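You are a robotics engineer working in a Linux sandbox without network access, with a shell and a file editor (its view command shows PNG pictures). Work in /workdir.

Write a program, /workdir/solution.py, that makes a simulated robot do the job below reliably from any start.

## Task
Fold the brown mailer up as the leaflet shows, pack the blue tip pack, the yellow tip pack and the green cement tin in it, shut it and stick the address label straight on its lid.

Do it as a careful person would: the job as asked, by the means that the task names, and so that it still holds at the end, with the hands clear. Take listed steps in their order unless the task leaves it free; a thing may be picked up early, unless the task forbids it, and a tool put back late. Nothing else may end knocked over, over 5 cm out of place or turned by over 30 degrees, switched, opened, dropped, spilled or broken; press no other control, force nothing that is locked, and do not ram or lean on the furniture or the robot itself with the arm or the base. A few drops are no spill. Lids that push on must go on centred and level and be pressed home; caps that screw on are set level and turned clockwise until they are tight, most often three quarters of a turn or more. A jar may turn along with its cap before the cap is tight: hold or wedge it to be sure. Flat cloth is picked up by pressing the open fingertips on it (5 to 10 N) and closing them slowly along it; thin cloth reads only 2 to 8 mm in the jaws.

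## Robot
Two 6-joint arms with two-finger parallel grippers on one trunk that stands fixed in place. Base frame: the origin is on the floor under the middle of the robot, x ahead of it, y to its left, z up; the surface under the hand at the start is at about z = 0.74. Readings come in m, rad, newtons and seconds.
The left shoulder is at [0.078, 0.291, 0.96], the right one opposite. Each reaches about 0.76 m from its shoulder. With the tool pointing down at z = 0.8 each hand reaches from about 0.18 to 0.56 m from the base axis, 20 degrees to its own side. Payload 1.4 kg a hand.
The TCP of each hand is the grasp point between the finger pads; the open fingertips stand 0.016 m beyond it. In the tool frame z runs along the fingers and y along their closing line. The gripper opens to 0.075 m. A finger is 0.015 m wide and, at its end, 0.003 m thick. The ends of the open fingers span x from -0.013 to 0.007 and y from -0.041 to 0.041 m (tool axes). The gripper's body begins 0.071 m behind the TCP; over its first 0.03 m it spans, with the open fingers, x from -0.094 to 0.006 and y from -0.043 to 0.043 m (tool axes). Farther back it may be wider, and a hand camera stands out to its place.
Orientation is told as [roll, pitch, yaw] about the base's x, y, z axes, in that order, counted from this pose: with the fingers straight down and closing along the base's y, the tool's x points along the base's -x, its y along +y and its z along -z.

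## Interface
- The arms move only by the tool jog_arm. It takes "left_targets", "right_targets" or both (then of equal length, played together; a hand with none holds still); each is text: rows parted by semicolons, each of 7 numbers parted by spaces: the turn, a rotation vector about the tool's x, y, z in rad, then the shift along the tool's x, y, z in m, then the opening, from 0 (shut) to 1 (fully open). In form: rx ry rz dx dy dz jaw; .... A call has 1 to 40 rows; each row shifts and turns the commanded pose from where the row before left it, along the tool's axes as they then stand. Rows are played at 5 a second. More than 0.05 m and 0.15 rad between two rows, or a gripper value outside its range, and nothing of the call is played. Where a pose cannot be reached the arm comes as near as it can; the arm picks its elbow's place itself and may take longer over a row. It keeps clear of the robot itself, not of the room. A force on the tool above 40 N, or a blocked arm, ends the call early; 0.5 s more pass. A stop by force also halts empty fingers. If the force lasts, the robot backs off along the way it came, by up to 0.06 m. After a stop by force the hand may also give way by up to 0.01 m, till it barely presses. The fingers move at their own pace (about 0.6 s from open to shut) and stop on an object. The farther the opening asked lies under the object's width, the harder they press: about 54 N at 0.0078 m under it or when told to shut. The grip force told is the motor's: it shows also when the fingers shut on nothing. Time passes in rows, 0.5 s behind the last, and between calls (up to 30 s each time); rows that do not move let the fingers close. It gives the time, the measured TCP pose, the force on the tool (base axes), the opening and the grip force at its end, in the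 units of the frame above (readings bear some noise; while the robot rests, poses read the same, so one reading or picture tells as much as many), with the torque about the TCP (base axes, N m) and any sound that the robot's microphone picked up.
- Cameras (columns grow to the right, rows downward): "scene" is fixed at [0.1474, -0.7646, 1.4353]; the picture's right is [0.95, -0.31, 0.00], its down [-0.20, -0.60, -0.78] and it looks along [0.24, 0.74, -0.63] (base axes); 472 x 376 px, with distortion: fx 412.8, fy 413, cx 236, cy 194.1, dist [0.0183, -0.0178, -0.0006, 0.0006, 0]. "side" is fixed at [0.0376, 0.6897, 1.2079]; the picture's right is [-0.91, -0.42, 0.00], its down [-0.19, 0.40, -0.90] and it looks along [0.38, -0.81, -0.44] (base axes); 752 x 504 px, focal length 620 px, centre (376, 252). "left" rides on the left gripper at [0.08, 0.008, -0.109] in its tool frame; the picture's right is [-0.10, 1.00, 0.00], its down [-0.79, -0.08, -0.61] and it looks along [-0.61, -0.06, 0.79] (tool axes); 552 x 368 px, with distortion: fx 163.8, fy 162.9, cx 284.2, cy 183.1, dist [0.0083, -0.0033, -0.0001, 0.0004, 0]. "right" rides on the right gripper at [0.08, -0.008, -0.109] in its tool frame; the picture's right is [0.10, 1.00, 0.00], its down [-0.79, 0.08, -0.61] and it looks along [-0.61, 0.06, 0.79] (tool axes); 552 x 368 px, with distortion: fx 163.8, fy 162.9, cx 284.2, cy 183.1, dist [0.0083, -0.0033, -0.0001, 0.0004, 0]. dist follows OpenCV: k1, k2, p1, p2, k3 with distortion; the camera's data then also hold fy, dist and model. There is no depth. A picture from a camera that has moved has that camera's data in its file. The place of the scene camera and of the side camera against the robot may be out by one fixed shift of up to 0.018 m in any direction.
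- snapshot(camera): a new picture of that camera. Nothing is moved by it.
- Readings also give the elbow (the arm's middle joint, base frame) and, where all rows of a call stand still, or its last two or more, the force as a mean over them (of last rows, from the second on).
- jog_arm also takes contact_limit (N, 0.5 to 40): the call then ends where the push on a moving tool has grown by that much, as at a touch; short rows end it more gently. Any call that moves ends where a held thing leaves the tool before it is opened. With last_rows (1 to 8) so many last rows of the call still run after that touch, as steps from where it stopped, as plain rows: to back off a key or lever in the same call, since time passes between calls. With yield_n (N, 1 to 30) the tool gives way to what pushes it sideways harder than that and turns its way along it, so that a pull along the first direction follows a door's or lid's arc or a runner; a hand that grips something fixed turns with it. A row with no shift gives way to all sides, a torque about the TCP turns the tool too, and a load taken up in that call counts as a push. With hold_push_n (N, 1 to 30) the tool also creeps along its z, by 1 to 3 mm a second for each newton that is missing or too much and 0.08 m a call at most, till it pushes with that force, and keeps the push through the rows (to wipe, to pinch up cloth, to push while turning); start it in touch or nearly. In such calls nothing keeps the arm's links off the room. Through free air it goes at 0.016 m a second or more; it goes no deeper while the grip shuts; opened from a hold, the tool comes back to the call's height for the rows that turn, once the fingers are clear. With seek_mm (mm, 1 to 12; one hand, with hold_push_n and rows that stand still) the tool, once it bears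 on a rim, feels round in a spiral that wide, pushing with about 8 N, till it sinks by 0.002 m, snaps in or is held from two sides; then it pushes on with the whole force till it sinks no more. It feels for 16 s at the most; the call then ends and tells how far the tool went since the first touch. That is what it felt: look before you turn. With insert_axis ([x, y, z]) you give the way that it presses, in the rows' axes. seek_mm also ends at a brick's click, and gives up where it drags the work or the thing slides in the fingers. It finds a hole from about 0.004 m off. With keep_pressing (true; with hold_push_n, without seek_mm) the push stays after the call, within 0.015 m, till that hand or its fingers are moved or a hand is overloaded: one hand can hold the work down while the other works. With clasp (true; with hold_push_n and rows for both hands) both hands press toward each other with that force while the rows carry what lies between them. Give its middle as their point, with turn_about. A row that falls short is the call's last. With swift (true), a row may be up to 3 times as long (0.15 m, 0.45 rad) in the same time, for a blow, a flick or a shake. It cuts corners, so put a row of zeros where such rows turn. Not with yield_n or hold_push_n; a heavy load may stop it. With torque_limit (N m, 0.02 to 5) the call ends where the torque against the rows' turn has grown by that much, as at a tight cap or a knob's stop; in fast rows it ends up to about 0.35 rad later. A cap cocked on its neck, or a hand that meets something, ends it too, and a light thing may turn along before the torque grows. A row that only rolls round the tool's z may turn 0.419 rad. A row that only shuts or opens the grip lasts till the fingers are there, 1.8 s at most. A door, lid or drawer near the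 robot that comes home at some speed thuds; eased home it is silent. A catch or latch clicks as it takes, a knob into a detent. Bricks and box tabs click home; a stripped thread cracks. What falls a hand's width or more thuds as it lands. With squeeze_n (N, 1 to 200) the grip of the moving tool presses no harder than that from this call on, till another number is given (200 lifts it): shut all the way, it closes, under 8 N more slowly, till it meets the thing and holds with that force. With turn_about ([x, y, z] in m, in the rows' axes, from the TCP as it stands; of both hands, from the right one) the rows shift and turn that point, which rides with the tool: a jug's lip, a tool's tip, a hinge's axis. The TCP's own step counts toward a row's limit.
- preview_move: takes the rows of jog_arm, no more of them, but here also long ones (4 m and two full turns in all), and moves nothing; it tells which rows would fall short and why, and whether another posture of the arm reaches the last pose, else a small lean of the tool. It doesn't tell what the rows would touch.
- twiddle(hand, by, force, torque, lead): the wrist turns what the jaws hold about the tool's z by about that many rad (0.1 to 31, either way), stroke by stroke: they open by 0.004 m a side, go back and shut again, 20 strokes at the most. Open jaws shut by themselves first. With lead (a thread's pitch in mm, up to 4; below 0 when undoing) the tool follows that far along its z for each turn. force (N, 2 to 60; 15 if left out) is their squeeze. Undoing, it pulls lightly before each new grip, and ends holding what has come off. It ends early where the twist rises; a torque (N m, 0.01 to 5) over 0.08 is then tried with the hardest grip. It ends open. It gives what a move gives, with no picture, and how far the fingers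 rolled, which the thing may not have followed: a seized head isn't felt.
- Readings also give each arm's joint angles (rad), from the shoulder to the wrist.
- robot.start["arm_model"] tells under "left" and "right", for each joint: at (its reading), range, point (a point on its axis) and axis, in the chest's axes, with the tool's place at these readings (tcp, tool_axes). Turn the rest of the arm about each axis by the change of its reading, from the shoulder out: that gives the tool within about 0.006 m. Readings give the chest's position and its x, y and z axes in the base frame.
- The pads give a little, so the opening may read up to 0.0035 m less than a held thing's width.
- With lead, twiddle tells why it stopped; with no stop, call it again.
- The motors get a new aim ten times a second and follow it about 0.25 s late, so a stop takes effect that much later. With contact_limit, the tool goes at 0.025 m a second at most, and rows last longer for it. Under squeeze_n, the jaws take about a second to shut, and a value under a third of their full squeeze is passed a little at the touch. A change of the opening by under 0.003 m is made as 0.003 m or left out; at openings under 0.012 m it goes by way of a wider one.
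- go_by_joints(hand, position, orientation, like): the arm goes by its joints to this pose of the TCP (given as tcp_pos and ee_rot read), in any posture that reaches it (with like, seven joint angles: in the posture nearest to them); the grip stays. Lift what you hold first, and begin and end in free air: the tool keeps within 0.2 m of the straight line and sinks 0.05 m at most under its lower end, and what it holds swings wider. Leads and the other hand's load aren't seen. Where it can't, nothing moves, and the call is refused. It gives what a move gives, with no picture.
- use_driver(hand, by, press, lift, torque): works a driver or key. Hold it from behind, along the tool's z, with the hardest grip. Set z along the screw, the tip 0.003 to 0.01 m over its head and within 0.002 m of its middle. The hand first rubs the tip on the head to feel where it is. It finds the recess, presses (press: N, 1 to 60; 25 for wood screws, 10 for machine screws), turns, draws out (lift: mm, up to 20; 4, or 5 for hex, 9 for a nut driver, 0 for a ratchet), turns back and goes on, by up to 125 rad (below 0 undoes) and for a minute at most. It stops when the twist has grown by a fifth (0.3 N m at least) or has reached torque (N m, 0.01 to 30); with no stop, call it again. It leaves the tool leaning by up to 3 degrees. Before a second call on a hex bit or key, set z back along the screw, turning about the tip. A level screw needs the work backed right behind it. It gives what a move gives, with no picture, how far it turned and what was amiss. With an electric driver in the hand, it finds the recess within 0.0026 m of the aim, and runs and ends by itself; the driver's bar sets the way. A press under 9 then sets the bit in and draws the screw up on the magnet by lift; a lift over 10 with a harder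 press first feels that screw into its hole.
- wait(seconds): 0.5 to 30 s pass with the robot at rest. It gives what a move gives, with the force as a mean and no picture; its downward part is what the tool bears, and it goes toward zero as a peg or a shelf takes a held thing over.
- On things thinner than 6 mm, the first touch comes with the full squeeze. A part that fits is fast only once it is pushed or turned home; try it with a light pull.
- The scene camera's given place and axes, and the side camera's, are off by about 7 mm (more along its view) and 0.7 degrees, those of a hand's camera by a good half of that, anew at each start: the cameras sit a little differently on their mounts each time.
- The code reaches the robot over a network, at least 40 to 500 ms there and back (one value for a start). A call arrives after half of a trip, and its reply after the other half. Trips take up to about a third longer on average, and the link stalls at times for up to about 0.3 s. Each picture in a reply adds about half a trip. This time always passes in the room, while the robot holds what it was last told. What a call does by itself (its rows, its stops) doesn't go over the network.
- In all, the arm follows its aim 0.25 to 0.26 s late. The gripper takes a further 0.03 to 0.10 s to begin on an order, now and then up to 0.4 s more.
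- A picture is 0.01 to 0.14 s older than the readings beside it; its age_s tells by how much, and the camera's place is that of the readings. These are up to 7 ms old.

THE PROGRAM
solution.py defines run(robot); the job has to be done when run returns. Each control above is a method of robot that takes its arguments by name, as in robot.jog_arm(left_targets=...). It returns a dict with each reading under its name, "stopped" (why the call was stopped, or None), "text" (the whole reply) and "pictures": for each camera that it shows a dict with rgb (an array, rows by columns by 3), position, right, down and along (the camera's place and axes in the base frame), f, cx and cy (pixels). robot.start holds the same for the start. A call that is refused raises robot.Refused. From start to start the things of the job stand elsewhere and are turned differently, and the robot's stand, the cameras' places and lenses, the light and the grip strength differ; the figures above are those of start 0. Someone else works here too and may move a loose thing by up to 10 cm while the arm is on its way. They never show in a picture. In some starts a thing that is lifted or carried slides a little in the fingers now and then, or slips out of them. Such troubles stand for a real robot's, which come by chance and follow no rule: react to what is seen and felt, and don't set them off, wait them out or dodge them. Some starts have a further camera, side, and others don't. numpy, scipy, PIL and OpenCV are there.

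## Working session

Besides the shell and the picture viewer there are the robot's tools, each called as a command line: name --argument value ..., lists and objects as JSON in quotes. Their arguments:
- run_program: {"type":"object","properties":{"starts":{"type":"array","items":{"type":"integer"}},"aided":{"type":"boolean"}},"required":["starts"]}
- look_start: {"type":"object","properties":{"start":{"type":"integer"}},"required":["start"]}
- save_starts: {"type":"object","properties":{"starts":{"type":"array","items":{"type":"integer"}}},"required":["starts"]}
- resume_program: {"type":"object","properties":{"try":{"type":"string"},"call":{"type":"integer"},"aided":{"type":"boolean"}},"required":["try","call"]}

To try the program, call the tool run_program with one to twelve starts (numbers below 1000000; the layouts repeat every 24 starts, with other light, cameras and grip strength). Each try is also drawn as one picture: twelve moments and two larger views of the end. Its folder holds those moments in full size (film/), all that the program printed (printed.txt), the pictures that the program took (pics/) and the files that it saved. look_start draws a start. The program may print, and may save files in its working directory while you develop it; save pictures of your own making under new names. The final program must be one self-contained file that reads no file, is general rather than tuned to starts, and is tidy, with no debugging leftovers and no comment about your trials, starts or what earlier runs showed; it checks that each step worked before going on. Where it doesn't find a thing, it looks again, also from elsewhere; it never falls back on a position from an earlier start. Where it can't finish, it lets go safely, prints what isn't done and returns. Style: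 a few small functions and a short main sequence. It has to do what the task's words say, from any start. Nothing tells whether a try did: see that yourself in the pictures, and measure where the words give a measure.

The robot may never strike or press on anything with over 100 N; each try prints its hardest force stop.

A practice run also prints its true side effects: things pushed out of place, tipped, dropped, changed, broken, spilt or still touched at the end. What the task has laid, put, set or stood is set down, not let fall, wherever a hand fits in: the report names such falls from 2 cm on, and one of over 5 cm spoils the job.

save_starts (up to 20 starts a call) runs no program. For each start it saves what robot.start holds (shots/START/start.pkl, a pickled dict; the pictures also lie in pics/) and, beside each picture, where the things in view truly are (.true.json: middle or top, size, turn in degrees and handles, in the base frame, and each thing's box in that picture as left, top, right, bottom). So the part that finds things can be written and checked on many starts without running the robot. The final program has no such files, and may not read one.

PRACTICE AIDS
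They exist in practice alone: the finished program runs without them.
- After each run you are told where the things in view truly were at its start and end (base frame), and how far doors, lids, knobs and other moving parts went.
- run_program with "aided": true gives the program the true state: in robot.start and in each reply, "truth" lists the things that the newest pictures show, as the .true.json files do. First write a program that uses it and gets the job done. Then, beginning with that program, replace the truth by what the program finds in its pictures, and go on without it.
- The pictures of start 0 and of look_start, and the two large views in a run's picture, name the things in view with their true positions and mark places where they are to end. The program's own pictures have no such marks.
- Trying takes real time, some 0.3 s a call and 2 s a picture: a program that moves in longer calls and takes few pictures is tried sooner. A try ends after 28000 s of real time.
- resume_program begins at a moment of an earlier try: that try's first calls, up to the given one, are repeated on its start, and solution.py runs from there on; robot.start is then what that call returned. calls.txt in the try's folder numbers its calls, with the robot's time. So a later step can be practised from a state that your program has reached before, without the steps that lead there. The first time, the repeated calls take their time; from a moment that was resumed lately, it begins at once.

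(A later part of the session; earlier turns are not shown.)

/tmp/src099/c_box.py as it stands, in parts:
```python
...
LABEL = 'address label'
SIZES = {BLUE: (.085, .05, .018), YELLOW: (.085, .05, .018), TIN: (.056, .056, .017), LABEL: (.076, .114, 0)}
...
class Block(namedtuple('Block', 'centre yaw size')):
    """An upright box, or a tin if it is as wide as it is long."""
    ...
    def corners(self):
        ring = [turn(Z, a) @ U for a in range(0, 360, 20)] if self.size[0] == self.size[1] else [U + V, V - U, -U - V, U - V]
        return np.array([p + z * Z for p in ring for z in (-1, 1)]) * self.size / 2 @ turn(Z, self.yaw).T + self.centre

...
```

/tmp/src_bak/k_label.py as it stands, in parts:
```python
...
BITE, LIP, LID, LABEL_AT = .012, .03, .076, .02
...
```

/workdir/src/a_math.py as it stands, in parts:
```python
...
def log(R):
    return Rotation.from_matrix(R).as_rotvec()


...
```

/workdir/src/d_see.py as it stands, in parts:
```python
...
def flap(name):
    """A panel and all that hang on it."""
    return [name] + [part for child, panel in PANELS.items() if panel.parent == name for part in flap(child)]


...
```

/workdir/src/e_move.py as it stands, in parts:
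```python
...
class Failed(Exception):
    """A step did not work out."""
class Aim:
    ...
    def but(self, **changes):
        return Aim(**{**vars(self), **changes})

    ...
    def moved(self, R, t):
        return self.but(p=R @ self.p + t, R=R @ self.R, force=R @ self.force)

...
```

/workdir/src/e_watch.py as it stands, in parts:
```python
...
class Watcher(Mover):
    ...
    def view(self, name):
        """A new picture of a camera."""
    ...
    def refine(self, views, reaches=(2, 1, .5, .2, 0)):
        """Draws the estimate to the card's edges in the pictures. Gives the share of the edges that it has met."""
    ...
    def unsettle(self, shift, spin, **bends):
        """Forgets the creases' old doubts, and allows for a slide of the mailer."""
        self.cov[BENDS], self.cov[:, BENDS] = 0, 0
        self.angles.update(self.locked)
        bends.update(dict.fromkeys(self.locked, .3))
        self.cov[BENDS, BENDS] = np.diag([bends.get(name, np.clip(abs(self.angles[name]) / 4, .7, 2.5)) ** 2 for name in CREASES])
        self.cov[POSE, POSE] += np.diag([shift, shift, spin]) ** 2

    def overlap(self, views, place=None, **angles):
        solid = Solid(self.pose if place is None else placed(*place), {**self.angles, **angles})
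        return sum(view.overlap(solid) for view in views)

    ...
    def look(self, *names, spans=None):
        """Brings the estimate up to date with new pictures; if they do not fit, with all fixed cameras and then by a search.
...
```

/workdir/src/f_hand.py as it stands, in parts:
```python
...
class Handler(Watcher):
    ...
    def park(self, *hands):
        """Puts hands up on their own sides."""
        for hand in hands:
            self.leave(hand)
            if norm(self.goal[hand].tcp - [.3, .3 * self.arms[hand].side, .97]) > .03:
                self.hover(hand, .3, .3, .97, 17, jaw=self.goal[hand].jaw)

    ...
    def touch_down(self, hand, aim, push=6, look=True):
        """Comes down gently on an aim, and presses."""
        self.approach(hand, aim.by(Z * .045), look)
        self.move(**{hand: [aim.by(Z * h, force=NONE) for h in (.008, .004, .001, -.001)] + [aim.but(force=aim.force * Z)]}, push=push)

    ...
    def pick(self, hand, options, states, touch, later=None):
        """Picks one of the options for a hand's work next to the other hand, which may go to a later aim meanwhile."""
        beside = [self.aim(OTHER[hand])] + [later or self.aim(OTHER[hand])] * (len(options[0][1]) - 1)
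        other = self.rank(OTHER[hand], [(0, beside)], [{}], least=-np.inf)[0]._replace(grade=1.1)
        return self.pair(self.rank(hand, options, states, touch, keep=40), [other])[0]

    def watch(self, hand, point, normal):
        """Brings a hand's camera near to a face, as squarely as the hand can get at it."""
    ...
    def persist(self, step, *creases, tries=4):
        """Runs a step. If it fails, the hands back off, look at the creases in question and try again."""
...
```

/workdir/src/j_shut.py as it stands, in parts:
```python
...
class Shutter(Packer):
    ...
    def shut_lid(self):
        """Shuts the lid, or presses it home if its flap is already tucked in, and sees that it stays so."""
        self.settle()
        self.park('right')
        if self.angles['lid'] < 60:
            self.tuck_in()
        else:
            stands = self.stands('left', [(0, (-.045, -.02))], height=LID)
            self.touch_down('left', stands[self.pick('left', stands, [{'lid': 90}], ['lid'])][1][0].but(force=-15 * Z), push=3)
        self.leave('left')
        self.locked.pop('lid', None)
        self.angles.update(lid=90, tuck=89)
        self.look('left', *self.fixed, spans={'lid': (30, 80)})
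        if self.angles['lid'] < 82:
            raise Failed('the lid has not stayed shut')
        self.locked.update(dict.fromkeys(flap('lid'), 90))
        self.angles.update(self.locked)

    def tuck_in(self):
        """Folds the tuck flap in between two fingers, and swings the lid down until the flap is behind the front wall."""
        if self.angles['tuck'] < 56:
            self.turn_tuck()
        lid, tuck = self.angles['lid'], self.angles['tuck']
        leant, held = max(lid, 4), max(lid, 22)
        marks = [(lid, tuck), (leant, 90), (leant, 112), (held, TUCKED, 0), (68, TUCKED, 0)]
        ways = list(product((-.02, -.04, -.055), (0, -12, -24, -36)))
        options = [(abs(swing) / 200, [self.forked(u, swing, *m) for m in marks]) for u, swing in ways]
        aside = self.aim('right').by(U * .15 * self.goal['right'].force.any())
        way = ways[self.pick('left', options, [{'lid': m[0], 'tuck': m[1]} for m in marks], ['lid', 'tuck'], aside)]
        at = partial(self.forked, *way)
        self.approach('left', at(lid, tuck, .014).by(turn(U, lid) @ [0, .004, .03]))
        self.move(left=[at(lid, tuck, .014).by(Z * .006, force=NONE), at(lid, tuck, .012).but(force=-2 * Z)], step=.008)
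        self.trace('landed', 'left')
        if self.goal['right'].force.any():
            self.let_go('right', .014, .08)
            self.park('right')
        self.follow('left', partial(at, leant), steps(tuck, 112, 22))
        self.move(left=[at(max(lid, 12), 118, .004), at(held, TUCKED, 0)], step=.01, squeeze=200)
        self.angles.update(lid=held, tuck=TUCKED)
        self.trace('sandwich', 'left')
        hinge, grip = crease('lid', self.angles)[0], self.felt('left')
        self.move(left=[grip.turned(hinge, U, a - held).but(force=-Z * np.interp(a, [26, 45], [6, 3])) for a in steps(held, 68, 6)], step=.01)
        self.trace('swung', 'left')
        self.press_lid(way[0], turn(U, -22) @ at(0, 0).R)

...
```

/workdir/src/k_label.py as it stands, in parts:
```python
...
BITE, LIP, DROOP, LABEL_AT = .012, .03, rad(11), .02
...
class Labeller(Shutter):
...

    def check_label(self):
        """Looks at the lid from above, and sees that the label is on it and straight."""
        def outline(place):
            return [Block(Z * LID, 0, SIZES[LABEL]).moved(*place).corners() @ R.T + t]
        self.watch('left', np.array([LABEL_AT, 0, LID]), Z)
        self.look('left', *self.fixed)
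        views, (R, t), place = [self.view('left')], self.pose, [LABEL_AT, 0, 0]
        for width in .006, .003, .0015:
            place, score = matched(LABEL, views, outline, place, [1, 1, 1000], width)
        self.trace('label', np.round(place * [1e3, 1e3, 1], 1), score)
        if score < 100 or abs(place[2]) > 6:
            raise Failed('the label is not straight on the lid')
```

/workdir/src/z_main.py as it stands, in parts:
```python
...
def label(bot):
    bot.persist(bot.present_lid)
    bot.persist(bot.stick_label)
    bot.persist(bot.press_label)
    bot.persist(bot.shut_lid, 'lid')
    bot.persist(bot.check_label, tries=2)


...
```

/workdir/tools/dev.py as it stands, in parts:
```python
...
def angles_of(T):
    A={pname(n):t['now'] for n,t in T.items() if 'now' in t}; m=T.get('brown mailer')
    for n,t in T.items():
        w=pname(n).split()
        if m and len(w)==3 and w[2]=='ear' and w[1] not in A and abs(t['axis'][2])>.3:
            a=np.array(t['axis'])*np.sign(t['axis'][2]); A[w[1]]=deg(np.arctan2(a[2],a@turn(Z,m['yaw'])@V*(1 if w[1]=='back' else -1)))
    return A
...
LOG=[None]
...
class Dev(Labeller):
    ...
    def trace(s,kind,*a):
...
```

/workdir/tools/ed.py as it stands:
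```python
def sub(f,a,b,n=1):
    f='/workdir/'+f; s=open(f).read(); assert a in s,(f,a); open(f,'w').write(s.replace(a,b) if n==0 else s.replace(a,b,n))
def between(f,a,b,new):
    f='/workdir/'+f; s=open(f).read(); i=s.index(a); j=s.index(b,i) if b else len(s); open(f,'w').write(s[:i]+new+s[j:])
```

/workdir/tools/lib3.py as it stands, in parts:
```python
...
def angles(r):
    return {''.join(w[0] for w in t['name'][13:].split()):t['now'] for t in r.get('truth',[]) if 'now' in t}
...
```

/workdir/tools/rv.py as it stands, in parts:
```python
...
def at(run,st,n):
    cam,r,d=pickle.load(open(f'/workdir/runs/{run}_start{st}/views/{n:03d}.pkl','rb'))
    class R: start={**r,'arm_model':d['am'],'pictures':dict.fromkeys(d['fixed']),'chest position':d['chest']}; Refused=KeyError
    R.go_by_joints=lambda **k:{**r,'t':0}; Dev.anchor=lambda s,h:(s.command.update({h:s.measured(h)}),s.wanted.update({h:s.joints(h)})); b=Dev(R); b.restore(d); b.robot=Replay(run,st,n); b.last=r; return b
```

```bash
cd /workdir; cat tools/rv.py; cat src/d_see.py; ls runs/131_start84/views | tail -12 | tr '\n' ' '
```

```text
import sys,pickle,glob,json,time,os,io
for f in sorted(glob.glob('/workdir/src/[a-z]_*.py'))+['/workdir/tools/dev.py']: exec(compile(open(f).read(),f,'exec'))
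src=open('/workdir/tools/load.py').read(); exec(src[src.index('def draw'):])
LOG[0]=sys.stdout
class Replay:
    Refused=KeyError
    def __init__(s,run,st,n): s.dir=f'/workdir/runs/{run}_start{st}/views/'; s.n=n-1; s.truth=s.old={}
    def snapshot(s,camera):
        while True:
            s.n+=1; cam,r,d=pickle.load(open(s.dir+'%03d.pkl'%s.n,'rb'))
            if cam==camera: break
        p=r['pictures'][cam]; s.truth.update({t['name']:t for t in r.get('truth',[])}); return {'pictures':{cam:{**p,'rgb':cv2.imdecode(p['rgb'],1)}}}
def at(run,st,n):
    cam,r,d=pickle.load(open(f'/workdir/runs/{run}_start{st}/views/{n:03d}.pkl','rb'))
    class R: start={**r,'arm_model':d['am'],'pictures':dict.fromkeys(d['fixed']),'chest position':d['chest']}; Refused=KeyError
    R.go_by_joints=lambda **k:{**r,'t':0}; Dev.anchor=lambda s,h:(s.command.update({h:s.measured(h)}),s.wanted.update({h:s.joints(h)})); b=Dev(R); b.restore(d); b.robot=Replay(run,st,n); b.last=r; return b
# ---------------------------------------------------------------- pictures

CREASES = list(PANELS)[1:]
FINGER_RIM = np.array([(.005, .0584, -.041), (.005, .0539, -.031), (.005, .0494, -.021), (.005, .0454, -.011), (.005, .0436, 0),
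                       (.005, .0422, .008), (.005, .0409, .016), (.005, .0379, .016), (-.007, .0379, .016),
                       (-.0135, .0379, .008), (-.0205, .0379, 0), (-.0297, .0379, -.011)])


def flap(name):
    """A panel and all that hang on it."""
    return [name] + [part for child, panel in PANELS.items() if panel.parent == name for part in flap(child)]


def rim_samples():
    """Points along the edges of all panels: the panel, the point, the outward normal, and whether the edge is a cut one."""
    found = []
    for k, panel in enumerate(PANELS.values()):
        for a, b, normal in zip(panel.outline, np.roll(panel.outline, -1, 0), panel.normals):
            count = int((norm(b - a) - .004) / .005)
            for point in a + np.outer((np.arange(count) + 1) / (count + 1), b - a):
                cut = all(other.beside(point + normal * .001) > 0 for other in PANELS.values())
                notch = abs(point[0]) < .014 and point[1] < -.12
                tab = abs(point[0]) > .249 and .017 < abs(point[1]) < .042
                if not notch:
                    found.append((k, point + tab * normal * .002, normal, cut))
    return [np.array(column) for column in zip(*found)]


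RIM_PANEL, RIM_POINT, RIM_NORMAL, RIM_CUT = rim_samples()
MOVED_BY = np.array([[name in flap(hinge) for hinge in CREASES] for name in PANELS])


class Solid:
    """The mailer's panels as they stand in the room."""

    def __init__(self, pose, angles):
        frames = fold(angles).values()
        self.turns = pose[0] @ np.array([R for R, _ in frames])
        self.shifts = np.array([t for _, t in frames]) @ pose[0].T + pose[1]

    def depths(self, origin, rays, face=0):
        """How far each ray goes till it meets the middle of the card, or with face -1 or 1 its outer or inner face."""
        nearest = np.full(len(rays), np.inf)
        for panel, R, t in zip(PANELS.values(), self.turns, self.shifts):
            corners = (panel.outline + Z * face * CARD / 2) @ R.T + t - origin
            height = corners[0] @ R[:, 2]
            hit = np.flatnonzero((np.cross(corners, np.roll(corners, -1, 0)) * height @ rays.T).min(0) > 0)
            nearest[hit] = np.minimum(nearest[hit], height / (rays[hit] @ R[:, 2]))
        return nearest

    def leverage(self, panels, points, pulls):
        """How far points of panels go along their pulls for a degree of each crease."""
        hinges = apply(self.turns, [p.hinge for p in PANELS.values()]) + self.shifts
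        spins = apply(self.turns, [p.axis for p in PANELS.values()])
        return rad(dot(spins[1:], np.cross(points[:, None] - hinges[1:], pulls[:, None]))) * MOVED_BY[panels]


def balanced(rgb):
    """The picture with its grey things made neutral."""
    rgb = rgb.astype(np.float32)
    few = rgb[::4, ::4].reshape(-1, 3) + 1
    share = few / few.mean(1, keepdims=True)
    return rgb / np.median(share[(np.ptp(share, axis=1) < .24) & (few.max(1) < 245)], 0).astype(np.float32)


def sample(image, pixels):
    """Bilinear values at pixels [rows, columns, 2]; nan outside the picture."""
    return cv2.remap(image, pixels.astype(np.float32), None, cv2.INTER_LINEAR, borderValue=(np.nan,) * 4)


class View:
    """A picture and its camera. error is the part of the estimate that places the camera."""

    def __init__(self, name, picture, error, arm=None, q=None, effort=0):
        self.name, self.error, self.arm, self.q, self.effort = name, error, arm, q, effort
        self.given = np.array(picture['position']), exp(log(np.c_[picture['right'], picture['down'], picture['along']]))
        self.lens = np.array([[picture['f'], 0, picture['cx']], [0, picture.get('fy', picture['f']), picture['cy']], [0, 0, 1]])
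        self.dist, self.f = np.array(picture.get('dist', np.zeros(5)), float), picture['f']
        self.rgb = balanced(picture['rgb'])
        self.grey = self.rgb.mean(2)
        self.red = self.rgb[..., 0] - self.rgb[..., 2]
        self.brown = cv2.GaussianBlur(self.red / (3 * self.grey + 1), (0, 0), .7)
        self.wobble = np.repeat([.0006, .0025], 3) * (1 + 3 * np.any(effort) if arm else .3)
        self.jitter = np.zeros(6)
        self.locate()

    def locate(self):
        """Places the camera by the present estimate."""
        position, R = self.given
        if self.arm:
            (read, T0), (tcp, T) = self.arm.chain(self.q)[:2], self.arm.true(self.q, self.effort)[:2]
            position, R = tcp + T @ ((position - read) @ T0 + self.error[12:15]), T @ exp(self.error[15:]) @ T0.T @ R
        else:
            position, R = position + self.error[:3], exp(self.error[3:]) @ R
        self.position, self.R = position + self.jitter[:3], exp(self.jitter[3:]) @ R

    def sensitivity(self):
        """The camera's shift and turn for a change in each of its errors."""
        columns, position, R = [], self.position, self.R
        for change in np.eye(len(self.error)) * 1e-5:
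            self.error += change
            self.locate()
            self.error -= change
            columns.append(np.r_[self.position - position, log(self.R @ R.T)] / 1e-5)
        self.locate()
        return np.array(columns).T

    def project(self, points):
        """Pixels of points; those behind the camera land far outside the picture."""
        seen = (points - self.position) @ self.R
        x, y = (seen[..., k] / np.maximum(seen[..., 2], 1e-4) for k in (0, 1))
        (k1, k2, p1, p2, k3), r = self.dist, np.minimum(x * x + y * y, 5 if self.arm else 1)
        gain = 1 + r * (k1 + r * (k2 + r * k3))
        bent = np.stack([x * gain + 2 * p1 * x * y + p2 * (r + 2 * x * x), y * gain + p1 * (r + 2 * y * y) + 2 * p2 * x * y], -1)
        return np.where(seen[..., 2:] > .02, bent * self.lens.diagonal()[:2] + self.lens[:2, 2], -1e4)

    def mask(self, centres, radii):
        """Marks what the robot's spheres and its stand hide, and sorts a grid of rays into card and not card."""
        step = round(self.grey.shape[1] / 140)
        pixels = np.stack(np.meshgrid(*(np.arange(0, n, step) for n in self.grey.shape[::-1])), -1)
        rays = unit(np.c_[cv2.undistortPoints(pixels.reshape(-1, 1, 2).astype(float), self.lens, self.dist)[:, 0],
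                          np.ones(pixels.size // 2)])
        seen = (centres - self.position) @ self.R
        far = norm(seen, axis=1)
        cone = np.sqrt(np.maximum(1 - ((radii + .003) / far) ** 2, 0)) + (far < radii + .02)
        ahead, _, sink = self.R @ rays.T * [[1], [1], [-1]]
        stand = (sink > 0) & ((.162 - self.position[0]) * sink > (self.position[2] - .84) * ahead) & bool(self.arm)
        hidden = ((rays @ unit(seen).T > cone).any(1) | stand).reshape(pixels.shape[:2]).astype(np.float32)
        hidden = cv2.warpAffine(hidden, np.eye(2, 3) * step, self.grey.shape[::-1]) > .3
        self.open = np.where(hidden | ((self.grey < 42) & (self.brown < .09)), np.nan, 1).astype(np.float32)
        votes = np.nan_to_num(np.clip((self.brown - .075) / .02, -1, 1) * self.open)[::step, ::step].ravel()
        self.rays, self.votes = rays[votes != 0], votes[votes != 0]

    def overlap(self, solid):
        """How much more card than background the picture shows where the mailer should be."""
        return self.votes[solid.depths(self.position, self.rays @ self.R.T) < np.inf].sum()

    def rim(self, solid):
        """The mailer's edges that stand against the background: panels, points, and the outward way across the ray."""
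        R = solid.turns[RIM_PANEL]
        points, normals, faces = apply(R, RIM_POINT) + solid.shifts[RIM_PANEL], apply(R, RIM_NORMAL), R[..., 2]
        rays = points - self.position
        out = unit(np.cross(np.cross(faces, normals), rays))
        out *= np.sign(dot(out, normals))[:, None]
        outmost = faces * (np.sign(dot(out, faces)) * CARD / 2)[:, None]
        points = points + outmost * np.where(RIM_CUT & (dot(normals, rays) < 0), -.45, 1)[:, None]
        reach = 4 * norm(rays, axis=1)[:, None] / self.f
        keep = np.isfinite(sample(self.open, self.project(points + out * [-reach, reach]))).all(0) & (abs(dot(out, normals)) > .12)
        for gap, face in (.0005, -1), (.0005, 1), (.003, 0), (reach, 0):
            keep &= solid.depths(self.position, rays + outmost + out * gap, face) == np.inf
        return RIM_PANEL[keep], points[keep], out[keep]

    def across(self, points, out):
        """Pixels of edge points, the edge's outward normals in the picture, and pixels per metre along them."""
        pixels = self.project(points)
        moved = np.stack([self.project(points + 1e-5 * way) - pixels for way in np.eye(3)], 1) / 1e-5
        along = np.einsum('ni,nij->nj', np.cross(out, points - self.position), moved)
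        normals = unit(along[:, ::-1] * [1, -1])
        pulls = apply(moved, normals)
        sign = np.sign(dot(pulls, out))[:, None]
        return pixels, normals * sign, pulls * sign

    def card_edges(self, pixels, normals, reach):
        """For each normal, the nearest offset within reach at which brown turns to grey; nan where there is none."""
        offsets = np.arange(-int(reach.max()) - 4, int(reach.max()) + 4.6, .5)
        brown, red, free = np.moveaxis(sample(np.dstack([self.brown, self.red, self.open]),
                                              pixels[:, None] + normals[:, None] * offsets[:, None]), -1, 0)
        i = np.arange(8, len(offsets) - 9)
        inside, outside = (brown[:, i - 8] + brown[:, i - 6]) / 2, (brown[:, i + 8] + brown[:, i + 6]) / 2
        middle = (red[:, i - 6] + red[:, i + 6]) / 2
        before, after = red[:, i] - middle, red[:, i + 1] - middle
        found = offsets[i] + .5 * before / np.maximum(before - after, 1e-6) + .225
        good = (before > 0) & (after <= 0) & (inside > .1) & (inside < .3) & (outside < inside - .07) & (outside < .09)
        good &= (free[:, i + 8] * free[:, i - 6] == 1) & (abs(found) < reach[:, None])
        return np.where(good.any(1), found[np.arange(len(found)), np.where(good, abs(found), 99).argmin(1)], np.nan)

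    def strength(self, name):
        """How much each pixel looks like the rim of a thing."""
        r, g, b = np.moveaxis(self.rgb / (3 * self.grey[..., None] + 30), -1, 0)
        if name == LABEL:
            return np.log(self.rgb[..., 2] + 10) * self.open
        hue = {'blue': b - (r + g) / 2 - .03, 'yellow': np.minimum(2 * g - r - b, r - b) - .025, 'green': g - np.maximum(r, b) - .02}
        return np.clip(hue[name.split()[0]] / .12, 0, 1) * self.open

    def contrast(self, image, corners, width):
        """How much stronger an image is just inside the outline of a convex body than just outside it."""
        pixels = self.project(corners)
        if pixels.min() < -2000:
            return 0
        hull = cv2.convexHull(pixels.astype(np.float32))[:, 0]
        sides = np.roll(hull, -1, 0) - hull
        along = hull + sides * np.linspace(.05, .95, 12)[:, None, None]
        normals = unit(sides[:, ::-1] * [1, -1]) * max(width * self.f / norm(corners[0] - self.position), .8)
        return np.nansum((sample(image, along - normals) - sample(image, along + normals)) * norm(sides, axis=1))

    def finger_shift(self):
        """How far the open fingers show from where the camera's mount puts them, in tool axes."""
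        tcp, T = self.arm.true(self.q)[:2]
        ends = np.concatenate([np.stack([FINGER_RIM[:-1], FINGER_RIM[1:]], 1), np.stack([FINGER_RIM[1:], FINGER_RIM[:-1]], 1) * [1, -1, 1]])
        ends = np.repeat(ends, 3, 0) @ T.T + tcp
        points = ends[:, 0] + (ends[:, 1] - ends[:, 0]) * np.resize([.2, .5, .8], len(ends))[:, None]
        out, shift = np.cross(points - self.position, ends[:, 1] - ends[:, 0]), np.zeros(3)
        for reach in 12, 8, 4, 2, 2:
            pixels, normals, pulls = self.across(points + shift, out)
            offsets = np.arange(-reach - 3, reach + 3.1, .25)
            grey = sample(self.grey, pixels[:, None] + normals[:, None] * offsets[:, None])
            i = np.arange(8, len(offsets) - 8)
            rise = np.where(grey[:, i - 8] < 85, grey[:, i + 2] - grey[:, i - 2], 0) * np.exp(-(offsets[i] / reach / 2) ** 2)
            best = i[rise.argmax(1)]
            ramp = np.take_along_axis(grey, best[:, None] + np.arange(-6, 7), 1)
            contrast = ramp[:, -1] - ramp[:, 0]
            gaps = offsets[best] + (6.5 - np.clip((ramp - ramp[:, :1]) / np.maximum(contrast, 1)[:, None], 0, 1).sum(1)) / 4
            clear = contrast > 25
            shift += robust_fit(pulls[clear], gaps[clear], np.ones(clear.sum()), reach / 4, np.eye(3) * 1e4, np.zeros(3))[0]
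        return shift @ T


def robust_fit(J, gaps, weights, scale, information, pull):
    """The step that closes most gaps, against a prior that asks for pull; also its information and the gaps left."""
    step = np.zeros(len(pull))
    for _ in range(5):
        weighed = J.T * (weights / (1 + ((gaps - J @ step) / scale) ** 2))
        step = np.linalg.solve(weighed @ J + information, weighed @ gaps + information @ pull)
    return step, weighed @ J + information, gaps - J @ step


def climb(score, start, strides, rounds):
    """A pattern search for a higher score, with strides that halve from round to round."""
    best, top = np.array(start, float), score(np.array(start, float))
    for moves in (np.vstack([np.diag(strides), -np.diag(strides)]) / 2 ** k for k in range(rounds)):
        for _ in range(8):
            scores = [score(best + move) for move in moves]
            if max(scores) <= top:
                break
            best, top = best + moves[np.argmax(scores)], max(scores)
    return best, top


def matched(name, views, parts, guess, scales, width):
    """The parameters near a guess with which the corners of a thing's parts(parameters) suit the pictures best, and how well."""
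    images = [view.strength(name) for view in views]
    return climb(lambda p: sum(view.contrast(image, part, width) for part in parts(p) for view, image in zip(views, images)),
                 guess, np.array(scales) * width, 4)
660.pkl 661.pkl 666.pkl 669.pkl 670.pkl 671.pkl 673.pkl 674.pkl 675.pkl 676.pkl 679.pkl 680.pkl 
```

```bash
cd /workdir; cat > /tmp/t.py <<'EOF'
import sys; exec(open('/workdir/tools/rv.py').read())
LOG[0]=open('/dev/null','w')
def test(run,st,n):
    out=[]
    for cams in (0,1,2),(0,1):
        row=[]
        for a in 91,85,79,70:
            b=at(run,st,n-2); views=[b.view(c) for c in ('left',*b.fixed)]; views=[views[k] for k in cams if k<len(views)]
            b.locked.update({'lid':a,'tuck':179.5-a,'left wing':90,'right wing':90}); b.unsettle(.004,1.5)
            m=b.refine(views); row.append('%.2f/%d'%(m,b.overlap(views)))
        out.append(' '.join(row))
    T=angles_of(b.robot.truth); print(run,st,n,'true',T.get('lid'),' || '.join(out),flush=True)
for run,st in [('131',s) for s in (84,79,80,82,83,88)]+[('135',84)]:
    L=open(f'/workdir/runs/{run}_start{st}/log.txt').read().split('== ')
    for sec in L:
        if sec.startswith(('18 ','22 ')):
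            ns=re.findall(r'look (\d+) lsS',sec)
            if ns: test(run,st,int(ns[-1]))
EOF
time python3 /tmp/t.py
```

```text
131 84 596 true 91.3 0.98/1373 0.98/1374 0.92/1362 0.96/1346 || 0.97/961 0.96/961 0.91/953 0.94/943
131 84 671 true 79.7 0.83/728 0.84/728 0.82/737 0.79/705 || 0.82/350 0.82/349 0.83/352 0.72/329
131 79 560 true 91.3 0.92/1187 0.92/1193 0.83/1172 0.79/1147 || 0.88/1002 0.90/1003 0.86/997 0.79/980
131 79 644 true 91.3 0.85/1021 0.73/1008 0.71/935 0.68/829 || 0.86/854 0.73/850 0.74/790 0.66/702
131 80 645 true 91.3 0.95/1255 0.94/1252 0.92/1241 0.91/1226 || 0.96/997 0.98/995 0.95/987 0.92/977
131 80 714 true 91.4 0.84/818 0.82/818 0.83/814 0.85/799 || 0.79/654 0.79/653 0.85/651 0.83/643
131 82 527 true 91.3 0.95/1544 0.86/1547 0.69/1498 0.70/1445 || 0.96/1223 0.87/1230 0.73/1198 0.74/1155
131 82 599 true 91.4 0.84/965 0.77/962 0.71/940 0.71/910 || 0.89/738 0.79/736 0.76/726 0.77/701
131 83 523 true 91.3 0.98/1492 0.97/1491 0.92/1472 0.95/1434 || 0.97/1208 0.97/1206 0.88/1189 0.89/1161
131 83 590 true 91.4 0.87/568 0.86/567 0.84/555 0.78/502 || 0.81/345 0.84/346 0.80/338 0.70/296
131 88 573 true 91.3 0.92/1718 0.85/1716 0.85/1700 0.81/1666 || 0.98/1145 0.87/1144 0.88/1134 0.83/1118
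131 88 640 true 91.4 0.74/659 0.74/651 0.74/629 0.68/583 || 0.80/293 0.74/292 0.72/277 0.66/245
135 84 615 true 91.4 0.98/1393 0.98/1394 0.92/1383 0.95/1368 || 0.98/975 0.95/975 0.91/971 0.92/956
135 84 684 true 91.4 0.86/661 0.84/660 0.83/656 0.78/619 || 0.83/328 0.83/328 0.81/330 0.71/304
real	0m29.026s
user	0m55.841s
sys	0m0.588s
```

```bash
cd /workdir; cat > /tmp/t.py <<'EOF'
import sys; exec(open('/workdir/tools/rv.py').read())
LOG[0]=open('/dev/null','w')
def test(run,st,n):
    out=[]
    for cams in (0,1,2),(0,1):
        row=[]
        for a in 83,79:
            b=at(run,st,n-2); views=[b.view(c) for c in ('left',*b.fixed)]; views=[views[k] for k in cams if k<len(views)]
            b.locked.pop('lid',0); b.locked.update({'tuck':179.5-a,'left wing':90,'right wing':90}); b.angles['lid']=a; b.unsettle(.004,1.5,lid=5)
            m=b.refine(views); row.append('%.2f/%.1f'%(m,b.angles['lid']))
        out.append(' '.join(row))
    T=angles_of(b.robot.truth); print(run,st,n,'true',T.get('lid'),' || '.join(out),flush=True)
for run,st in [('131',s) for s in (84,79,80,82,83,88,89,85,87)]+[('135',84),('127',69)]:
    L=open(f'/workdir/runs/{run}_start{st}/log.txt').read().split('== ')
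    for sec in L:
        if sec.startswith(('18 ','22 ')):
            ns=re.findall(r'look (\d+) lsS',sec)
            if ns: test(run,st,int(ns[-1]))
EOF
time python3 /tmp/t.py
```

```text
131 84 596 true 91.3 0.98/84.7 0.98/84.3 || 0.97/84.0 0.97/84.1
131 84 671 true 79.7 0.84/85.8 0.82/80.5 || 0.82/83.4 0.82/80.5
131 79 560 true 91.3 0.93/85.5 0.92/85.4 || 0.89/84.4 0.91/84.3
131 79 644 true 91.3 0.75/83.9 0.75/87.5 || 0.78/87.8 0.74/87.7
131 80 645 true 91.3 0.95/83.3 0.94/83.2 || 0.97/83.6 0.99/83.4
131 80 714 true 91.4 0.83/81.2 0.84/80.3 || 0.78/81.2 0.85/80.1
131 82 527 true 91.3 0.95/88.3 0.95/88.3 || 0.79/84.3 0.79/84.1
131 82 599 true 91.4 0.84/88.1 0.85/88.1 || 0.81/84.7 0.88/87.6
131 83 523 true 91.3 0.97/85.4 0.97/85.3 || 0.97/85.3 0.97/85.2
131 83 590 true 91.4 0.87/86.5 0.83/80.4 || 0.84/86.2 0.81/80.7
131 88 573 true 91.3 0.90/89.3 0.85/80.4 || 0.91/88.7 0.89/80.5
131 88 640 true 91.4 0.76/89.0 0.74/80.5 || 0.77/88.9 0.74/80.6
131 89 554 true 91.3 0.93/86.7 0.92/85.5 || 0.93/84.6 0.91/84.4
131 89 621 true 91.4 0.82/87.0 0.80/80.0 || 0.80/83.5 0.80/80.2
131 85 582 true 91.3 0.97/84.1 0.97/84.2 || 0.98/84.1 0.98/84.1
131 85 655 true 91.4 0.85/86.4 0.85/86.3 || 0.82/83.7 0.82/80.3
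131 87 608 true 91.4 0.96/83.6 0.96/83.5 || 0.95/83.9 0.95/83.9
131 87 688 true 91.3 0.78/83.7 0.76/82.3 || 0.79/83.5 0.72/80.7
135 84 615 true 91.4 0.97/85.2 0.98/84.8 || 0.97/84.6 0.96/84.3
135 84 684 true 91.4 0.86/87.6 0.84/80.6 || 0.83/83.6 0.83/80.8
127 69 594 true 91.3 0.95/84.3 0.94/84.3 || 0.96/84.0 0.97/84.1
127 69 672 true 79.0 0.75/81.3 0.75/81.2 || 0.75/82.9 0.75/79.6
real	0m16.892s
user	0m32.810s
sys	0m0.359s
```

```bash
cd /workdir; cat > /tmp/t.py <<'EOF'
import sys; exec(open('/workdir/tools/rv.py').read())
LOG[0]=open('/dev/null','w')
def test(run,st,n):
    b=at(run,st,n-2); views=[b.view(c) for c in ('left',*b.fixed)]
    b.locked.update(dict.fromkeys(flap('lid'),90)); b.unsettle(.004,1.5); m=b.refine(views)
    row=[[round(b.overlap([v],lid=a,tuck=179-a)-b.overlap([v]),1) for v in views] for a in (81,75)]
    T=angles_of(b.robot.truth); print(run,st,n,'true',T.get('lid'),'%.2f'%m,*[' '.join('%5.1f'%x for x in r)+' |' for r in row],flush=True)
for run,st in [('131',s) for s in (84,79,80,82,83,88,89,85,87)]+[('135',84),('127',69)]:
    L=open(f'/workdir/runs/{run}_start{st}/log.txt').read().split('== ')
    for sec in L:
        if sec.startswith(('18 ','22 ')):
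            ns=re.findall(r'look (\d+) lsS',sec)
            if ns: test(run,st,int(ns[-1]))
EOF
time python3 /tmp/t.py
```

```text
131 84 596 true 91.3 0.98  -3.0   0.0  -0.9 | -13.0   0.0  -6.9 |
131 84 671 true 79.7 0.83   0.0   0.0   1.0 |  -4.9   0.0   3.6 |
131 79 560 true 91.3 0.92  -3.8   0.0  -3.5 | -12.8  -1.0  -7.5 |
131 79 644 true 91.3 0.85 -43.2  -4.4 -17.0 | -96.4 -10.3 -28.0 |
131 80 645 true 91.3 0.95  -3.0   0.0  -2.0 | -10.0  -5.0  -8.0 |
131 80 714 true 91.4 0.84   0.0   0.0  -2.0 |  -3.0  -2.0  -8.0 |
131 82 527 true 91.3 0.95  -4.5 -15.8 -15.7 | -15.5 -30.8 -23.0 |
131 82 599 true 91.4 0.84  -4.7  -6.0 -11.0 | -15.7 -10.0 -18.0 |
131 83 523 true 91.3 0.98  -3.0  -6.0  -0.3 | -13.6 -19.0  -7.3 |
131 83 590 true 91.4 0.87   0.0  -4.0  -2.9 |  -9.6 -13.0 -10.9 |
131 88 573 true 91.3 0.91   4.0 -13.0 -10.5 |   4.0 -16.0 -18.5 |
131 88 640 true 91.4 0.75   0.0  -8.8 -15.3 |  -7.0 -17.8 -18.7 |
131 89 554 true 91.3 0.93  -3.9   0.0 -10.4 | -13.9   0.0 -17.4 |
131 89 621 true 91.4 0.82   0.0   0.0 -12.8 |  -8.8   0.0 -17.8 |
131 85 582 true 91.3 0.99  -4.1   0.0  -6.8 | -12.1   0.0 -12.8 |
131 85 655 true 91.4 0.84   0.0   0.0  -8.5 |  -8.3   0.0 -12.5 |
131 87 608 true 91.4 0.97  -2.7   0.0  -6.0 | -13.1   0.0  -8.9 |
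131 87 688 true 91.3 0.92 -43.9  -2.0 -18.8 | -96.4  -3.5 -30.5 |
135 84 615 true 91.4 0.98  -4.9   0.0  -1.1 | -12.9   0.0  -5.4 |
135 84 684 true 91.4 0.86   0.0   0.0  -3.1 |  -6.7  -1.0  -9.5 |
127 69 594 true 91.3 0.95  -3.0   0.0  -2.0 | -12.0   0.0 -11.0 |
127 69 672 true 79.0 0.75   0.0   0.0   3.0 |  -1.6   0.0  -1.0 |
real	0m5.233s
user	0m10.028s
sys	0m0.064s
```

```bash
cd /workdir; cat > /tmp/e.py <<'EOF'
from ed import *
f='src/j_shut.py'
sub(f,"""        else:
            stands = self.stands('left', [(0, (-.045, -.02))], height=LID)
            self.touch_down('left', stands[self.pick('left', stands, [{'lid': 90}], ['lid'])][1][0].but(force=-15 * Z), push=3)
""","""        else:
            self.press_home()
""")
sub(f,"""    def tuck_in(self):""","""    def press_home(self):
        stands = self.stands('left', [(0, (-.045, -.02))], height=LID)
        self.touch_down('left', stands[self.pick('left', stands, [{'lid': 90}], ['lid'])][1][0].but(force=-15 * Z), push=3)

    def tuck_in(self):""")
sub(f,"if self.angles['lid'] < 82:","if self.angles['lid'] < 76:")
sub(f,"spans={'lid': (30, 80)})","spans={'lid': (30, 75)})")
f='src/k_label.py'
between(f,"    def check_label(self):","        for width in .006",'''    def inspect(self):
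        """Presses the lid home once more, and sees that it stays down and that the label is on it and straight."""
        def outline(place):
            return [Block(Z * LID, 0, SIZES[LABEL]).moved(*place).corners() @ R.T + t]
        self.press_home()
        self.park('left')
        self.look('left', *self.fixed)
        views = [self.view(name) for name in ('left', *self.fixed)]
        self.trace('ajar', [round(self.overlap([view], lid=81, tuck=98) - self.overlap([view]), 1) for view in views])
        if self.overlap(views, lid=81, tuck=98) > self.overlap(views) + 1:
            raise Failed('the lid has sprung open')
        self.watch('left', np.array([LABEL_AT, 0, LID]), Z)
        self.look('left', *self.fixed)
        views, (R, t), place = [self.view('left')], self.pose, [LABEL_AT, 0, 0]
''')
f='src/z_main.py'
sub(f,"""    bot.persist(bot.shut_lid, 'lid')
    bot.persist(bot.check_label, tries=2)""","""    bot.persist(bot.inspect, tries=3)""")
EOF
PYTHONPATH=tools python3 /tmp/e.py; tail -22 src/k_label.py; cat src/i_pack.py; awk '/== 15/{f=1} f' runs/131_start86/log.txt | cut -c1-170 | head -50
```

```text
                                                        row.by(Z * .007, force=NONE))], push=4)
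        self.move(left=self.aim('left').by(Z * .04))

    def inspect(self):
        """Presses the lid home once more, and sees that it stays down and that the label is on it and straight."""
        def outline(place):
            return [Block(Z * LID, 0, SIZES[LABEL]).moved(*place).corners() @ R.T + t]
        self.press_home()
        self.park('left')
        self.look('left', *self.fixed)
        views = [self.view(name) for name in ('left', *self.fixed)]
        self.trace('ajar', [round(self.overlap([view], lid=81, tuck=98) - self.overlap([view]), 1) for view in views])
        if self.overlap(views, lid=81, tuck=98) > self.overlap(views) + 1:
            raise Failed('the lid has sprung open')
        self.watch('left', np.array([LABEL_AT, 0, LID]), Z)
        self.look('left', *self.fixed)
        views, (R, t), place = [self.view('left')], self.pose, [LABEL_AT, 0, 0]
        for width in .006, .003, .0015:
            place, score = matched(LABEL, views, outline, place, [1, 1, 1000], width)
        self.trace('label', np.round(place * [1e3, 1e3, 1], 1), score)
        if score < 100 or abs(place[2]) > 6:
            raise Failed('the label is not straight on the lid')


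# ---------------------------------------------------------------- packing

def filling(name):
    """Spheres that fill an item, about its middle."""
    size = np.array(SIZES[name])
    return np.array([(*np.array([i, j, 0]) * (size / 2 - .009), .011) for i, j in product(np.linspace(-1, 1, 4), (-1, 0, 1))])


class Packer(Folder):
    def grips(self, name):
        """Ways to take an item off the table that fit the hand into the mailer too: the grip and its tilt."""
        centre, yaw = self.place_of(name)
        for heading, tilt in product(range(0, 360, 20) if name == TIN else (yaw - 90, yaw + 90), (22, 26, 30, 34, 38)):
            offset = np.interp(tilt, [20, 40], [-.022, .012]) * (name != TIN)
            yield Aim(centre * [1, 1, 0] + turn(Z, heading) @ V * offset + .007 * Z, leaning(tilt, heading), OPEN), tilt

    def best_grip(self, name):
        """The index of the best of the grips, or None if there is no room for any."""
        options = [(abs(tilt - 30) / 100, [aim, aim.by(Z * .06)]) for aim, tilt in self.grips(name)]
        with suppress(Failed):
            best = self.rank('left', options, [{}], [name])[0]
            return best.index if best.grade > .3 else None

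    def handy(self, name, goal):
        """Whether the hand could grip an item that lies fore and aft at a place."""
        item = self.things[name]
        self.things[name] = item.moved(*goal[:2], 0)
        choice, self.things[name] = self.best_grip(name), item
        return choice is not None

    def fetch(self, name):
        """Slides an item to where the hand can grip it, beside the mailer. If the lid is in the way, the mailer makes way meanwhile."""
        def room(goal):
            return min(self.best_handle(name, goal, True).margins[3], .015)
        beside = laid_at([self.state[POSE]], np.linspace([-.13, -.08, 0], [-.13, .08, 0], 9))
        goals = self.refuges(name, beside, np.array([.39, self.state[POSE][1] + .22, TABLE]), True)[:40]
        goals = list(islice(filter(partial(self.handy, name), goals), 8))
        if not goals:
            raise Failed(f'there is no room to fetch the {name}')
        if max(map(room, goals)) < .01:
            self.tow(self.home - V * np.clip(self.home[1] - self.things[LABEL].centre[1] - .26, .03, .09))
            self.park('right')
        self.shift(name, max(goals, key=room), True)
        self.look('left', 'scene')
        self.settle()
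        self.park('right')

    def pick_up(self, name):
        """Takes an item off the table; if it is out of reach, it is slid closer first."""
        self.locate(name)
        for _ in range(3):
            if self.best_grip(name) is None:
                self.fetch(name)
        choice = self.best_grip(name)
        if choice is None:
            raise Failed(f'there is no room to grip the {name}')
        self.approach('left', list(self.grips(name))[choice][0].by(Z * .05), look=False)
        yaw = self.things[name].yaw
        self.sight('left', name)
        self.things[name] = self.things[name]._replace(yaw=yaw + (self.things[name].yaw - yaw + 90) % 180 - 90)
        (grip, self.tilt), width = list(self.grips(name))[choice], SIZES[name][1]
        self.move(left=[grip.by(Z * .04), grip.by(Z * .01), grip] + [grip.but(jaw=width - .012)] * 4, step=.012, squeeze=12)
        self.grasped('left', width - .005, width + .003)
        (centre, yaw), load = self.place_of(name), filling(name)
        load[:, :3] = (load[:, :3] @ turn(Z, yaw).T + centre - grip.tcp) @ grip.R
        self.arms['left'].load, self.loads['left'] = load, Load(self.goal['left'], width - .005, width + .003)
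        del self.things[name]
        self.move(left=self.aim('left').by(Z * .04))

    def pack(self, name, u, floor):
        """Takes an item off the table and sets it down in the mailer."""
        if self.carries('left') and separation(self.state[POSE], self.home) > .03:
            self.put_back()
        if not self.carries('left'):
            self.settle()
            self.park('right')
            if name not in self.things and self.inside(name):
                return
            self.pick_up(name)
        width = SIZES[name][1]
        down = Aim([u, np.interp(self.tilt, [20, 40], [-.019, .015]), floor + .007], leaning(self.tilt), width - .012)
        above = down.but(p=[*down.p[:2], .105])
        self.approach('left', above.but(p=[-.2, down.p[1] - .03, .105]))
        self.move(left=[above.by(-V * .012), above.but(p=[*down.p[:2], .088])], step=.03)
        if self.look('left') > .012:
            raise Failed('the mailer has moved')
        self.grasped('left', width - .005, width + .003)
        self.move(left=[down.by(Z * .006), down.but(force=-2 * Z)], step=.008)
        self.trace('down', 'left')
        if self.felt('left').p[2] > down.p[2] + .02:
            self.move(left=above)
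            raise Failed(f'the {name} has caught on the mailer')
        self.unload('left')
        free = down.but(jaw=width + .007)
        self.move(left=[down, free, free, above.but(jaw=free.jaw)], step=.015)
        if not self.inside(name):
            raise Failed(f'the {name} is not in the mailer')

    def inside(self, name):
        """Looks into the mailer from above, and tells whether an item's colour shows against the card's."""
        self.watch('left', np.array([0, -.005, .02]), Z)
        self.look('left')
        view, (R, t) = self.view('left'), self.pose
        mouth = np.linspace(-.085, .085, 120)[:, None, None] * U + np.linspace(-.052, .052, 74)[:, None] * V + Z * .02
        red, green, blue = (sample(np.log(view.rgb[..., k] + 8), view.project(mouth @ R.T + t)) for k in range(3))
        green, blue = (tint - np.nanpercentile(tint, 30) for tint in (green - red, blue - red))
        area = {BLUE: (blue > .8) & (blue - green > .4), YELLOW: green - blue > .25, TIN: (green > .4) & (blue - green < .15)}[name].mean()
        self.trace('inside', name, area)
        return area > .025

    def pack_all(self):
        """Two items go side by side on the floor, the third on top of them."""
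        along, waiting = self.pose[0][:, 0], list(ITEMS)
        self.home = self.state[POSE] - along * self.state[POSE][1] / along[1]
        for u, floor in (.034, CARD), (-.034, CARD), (0, .021):
            waiting.sort(key=lambda name: (self.best_grip(name) is None, self.things[name].centre[0]))
            self.persist(partial(self.pack, waiting.pop(0), u, floor), tries=5)
== 15 pack yellow tip pack call 444 t 699.0
  found ytp 0.63 [650 332] 159 err [1 -2] 0.2
  astray 448 l [-320 261 61] d[2 -2 4] F[0 -1 0] w75.0 | [403 -2 741] -89 tilt0 
  anchor 450 left [0 1 -1] 1.1
  found ytp 0.58 [649 334] 160 err [0 0] 1.1
  pinch 454 l [-325 261 5] d[-1 0 -2] F[0 0 0] w49.0 | [403 -2 741] -89 tilt0 
  look 458 l q0.91 n198 [400 1] -88.7 err[1 0] 0.7 
  look 460 l q0.92 n154 [401 2] -88.8 err[1 1] 0.6 
  pinch 460 l [-34 2 87] d[-1 -2 -1] F[0 0 1] w49.0 | [403 -2 741] -89 tilt0 
  down 462 l [-36 0 9] d[-2 -5 -1] F[0 1 -3] w49.0 | [403 -2 741] -89 tilt0 
  pair 26 0 0.51 [126 99 15 183] 0.46 [237 123 184 142] [122]
  look 466 l q0.89 n84 [399 2] -88.3 err[0 1] 1.1 
  inside yellow tip pack 0.07702702702702703
== 16 pack green cement tin call 467 t 737.2
  found gct 0.51 [757 341] 0 err [0 -1] -9.6
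  pair 84 84 0.10 [-1 42 30 340] 0.10 [-1 42 30 340] [99]
  travel l 0.7 c [13 183] [7 21] [122 21]
  astray 471 l [-326 369 66] d[3 1 9] F[0 4 -3] w75.0 | [403 -2 741] -89 tilt0 
  anchor 473 left [0 0 0] 1.1
  found gct 0.21 [746 341] 0 err [-10 -1] -9.6
  pinch 477 l [-329 357 12] d[0 0 0] F[0 -2 1] w44.8 | [403 -2 741] -89 tilt0 
  found gct 0.42 [767 339] 0 err [1 -1] 0.4
  look 486 ls q0.94 n244 [400 0] -88.9 err[0 -1] 0.6 
  FAILED 486 the left hand cannot reach
  NOTE 487 left hand out of reach, approached as far as the arm can: row 5 (row 5: the arm would meet the robot's body; short by 0.006 m and 0.0 rad)
  anchor 488 left [0 0 0] 0.8
  anchor 489 right [0 0 0] 1.6
  look 494 lrsS q0.94 n671 [400 1] -88.9 err[1 0] 0.6 
  look 498 lrsS q0.94 n678 [400 1] -88.9 err[1 0] 0.5 
  found gct 0.47 [767 339] 0 err [1 -1] 0.4
  FAILED 501 the left hand cannot reach
  look 505 lrsS q0.92 n682 [400 0] -88.9 err[1 0] 0.6 
  look 509 lrsS q0.93 n679 [400 1] -88.9 err[1 0] 0.5 
  found gct 0.47 [767 339] 0 err [1 -1] 0.4
  FAILED 512 the left hand cannot reach
  look 516 lrsS q0.93 n679 [400 1] -88.9 err[1 0] 0.6 
  look 520 lrsS q0.94 n677 [400 0] -88.9 err[1 0] 0.5 
  found gct 0.47 [767 339] 0 err [1 -1] 0.4
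  FAILED 523 the left hand cannot reach
  look 527 lrsS q0.93 n677 [400 0] -88.9 err[1 0] 0.5 
  look 531 lrsS q0.93 n676 [400 1] -88.9 err[1 0] 0.5 
  found gct 0.47 [768 339] 0 err [1 -1] 0.4
  FAILED 534 the left hand cannot reach
GAVE UP
```

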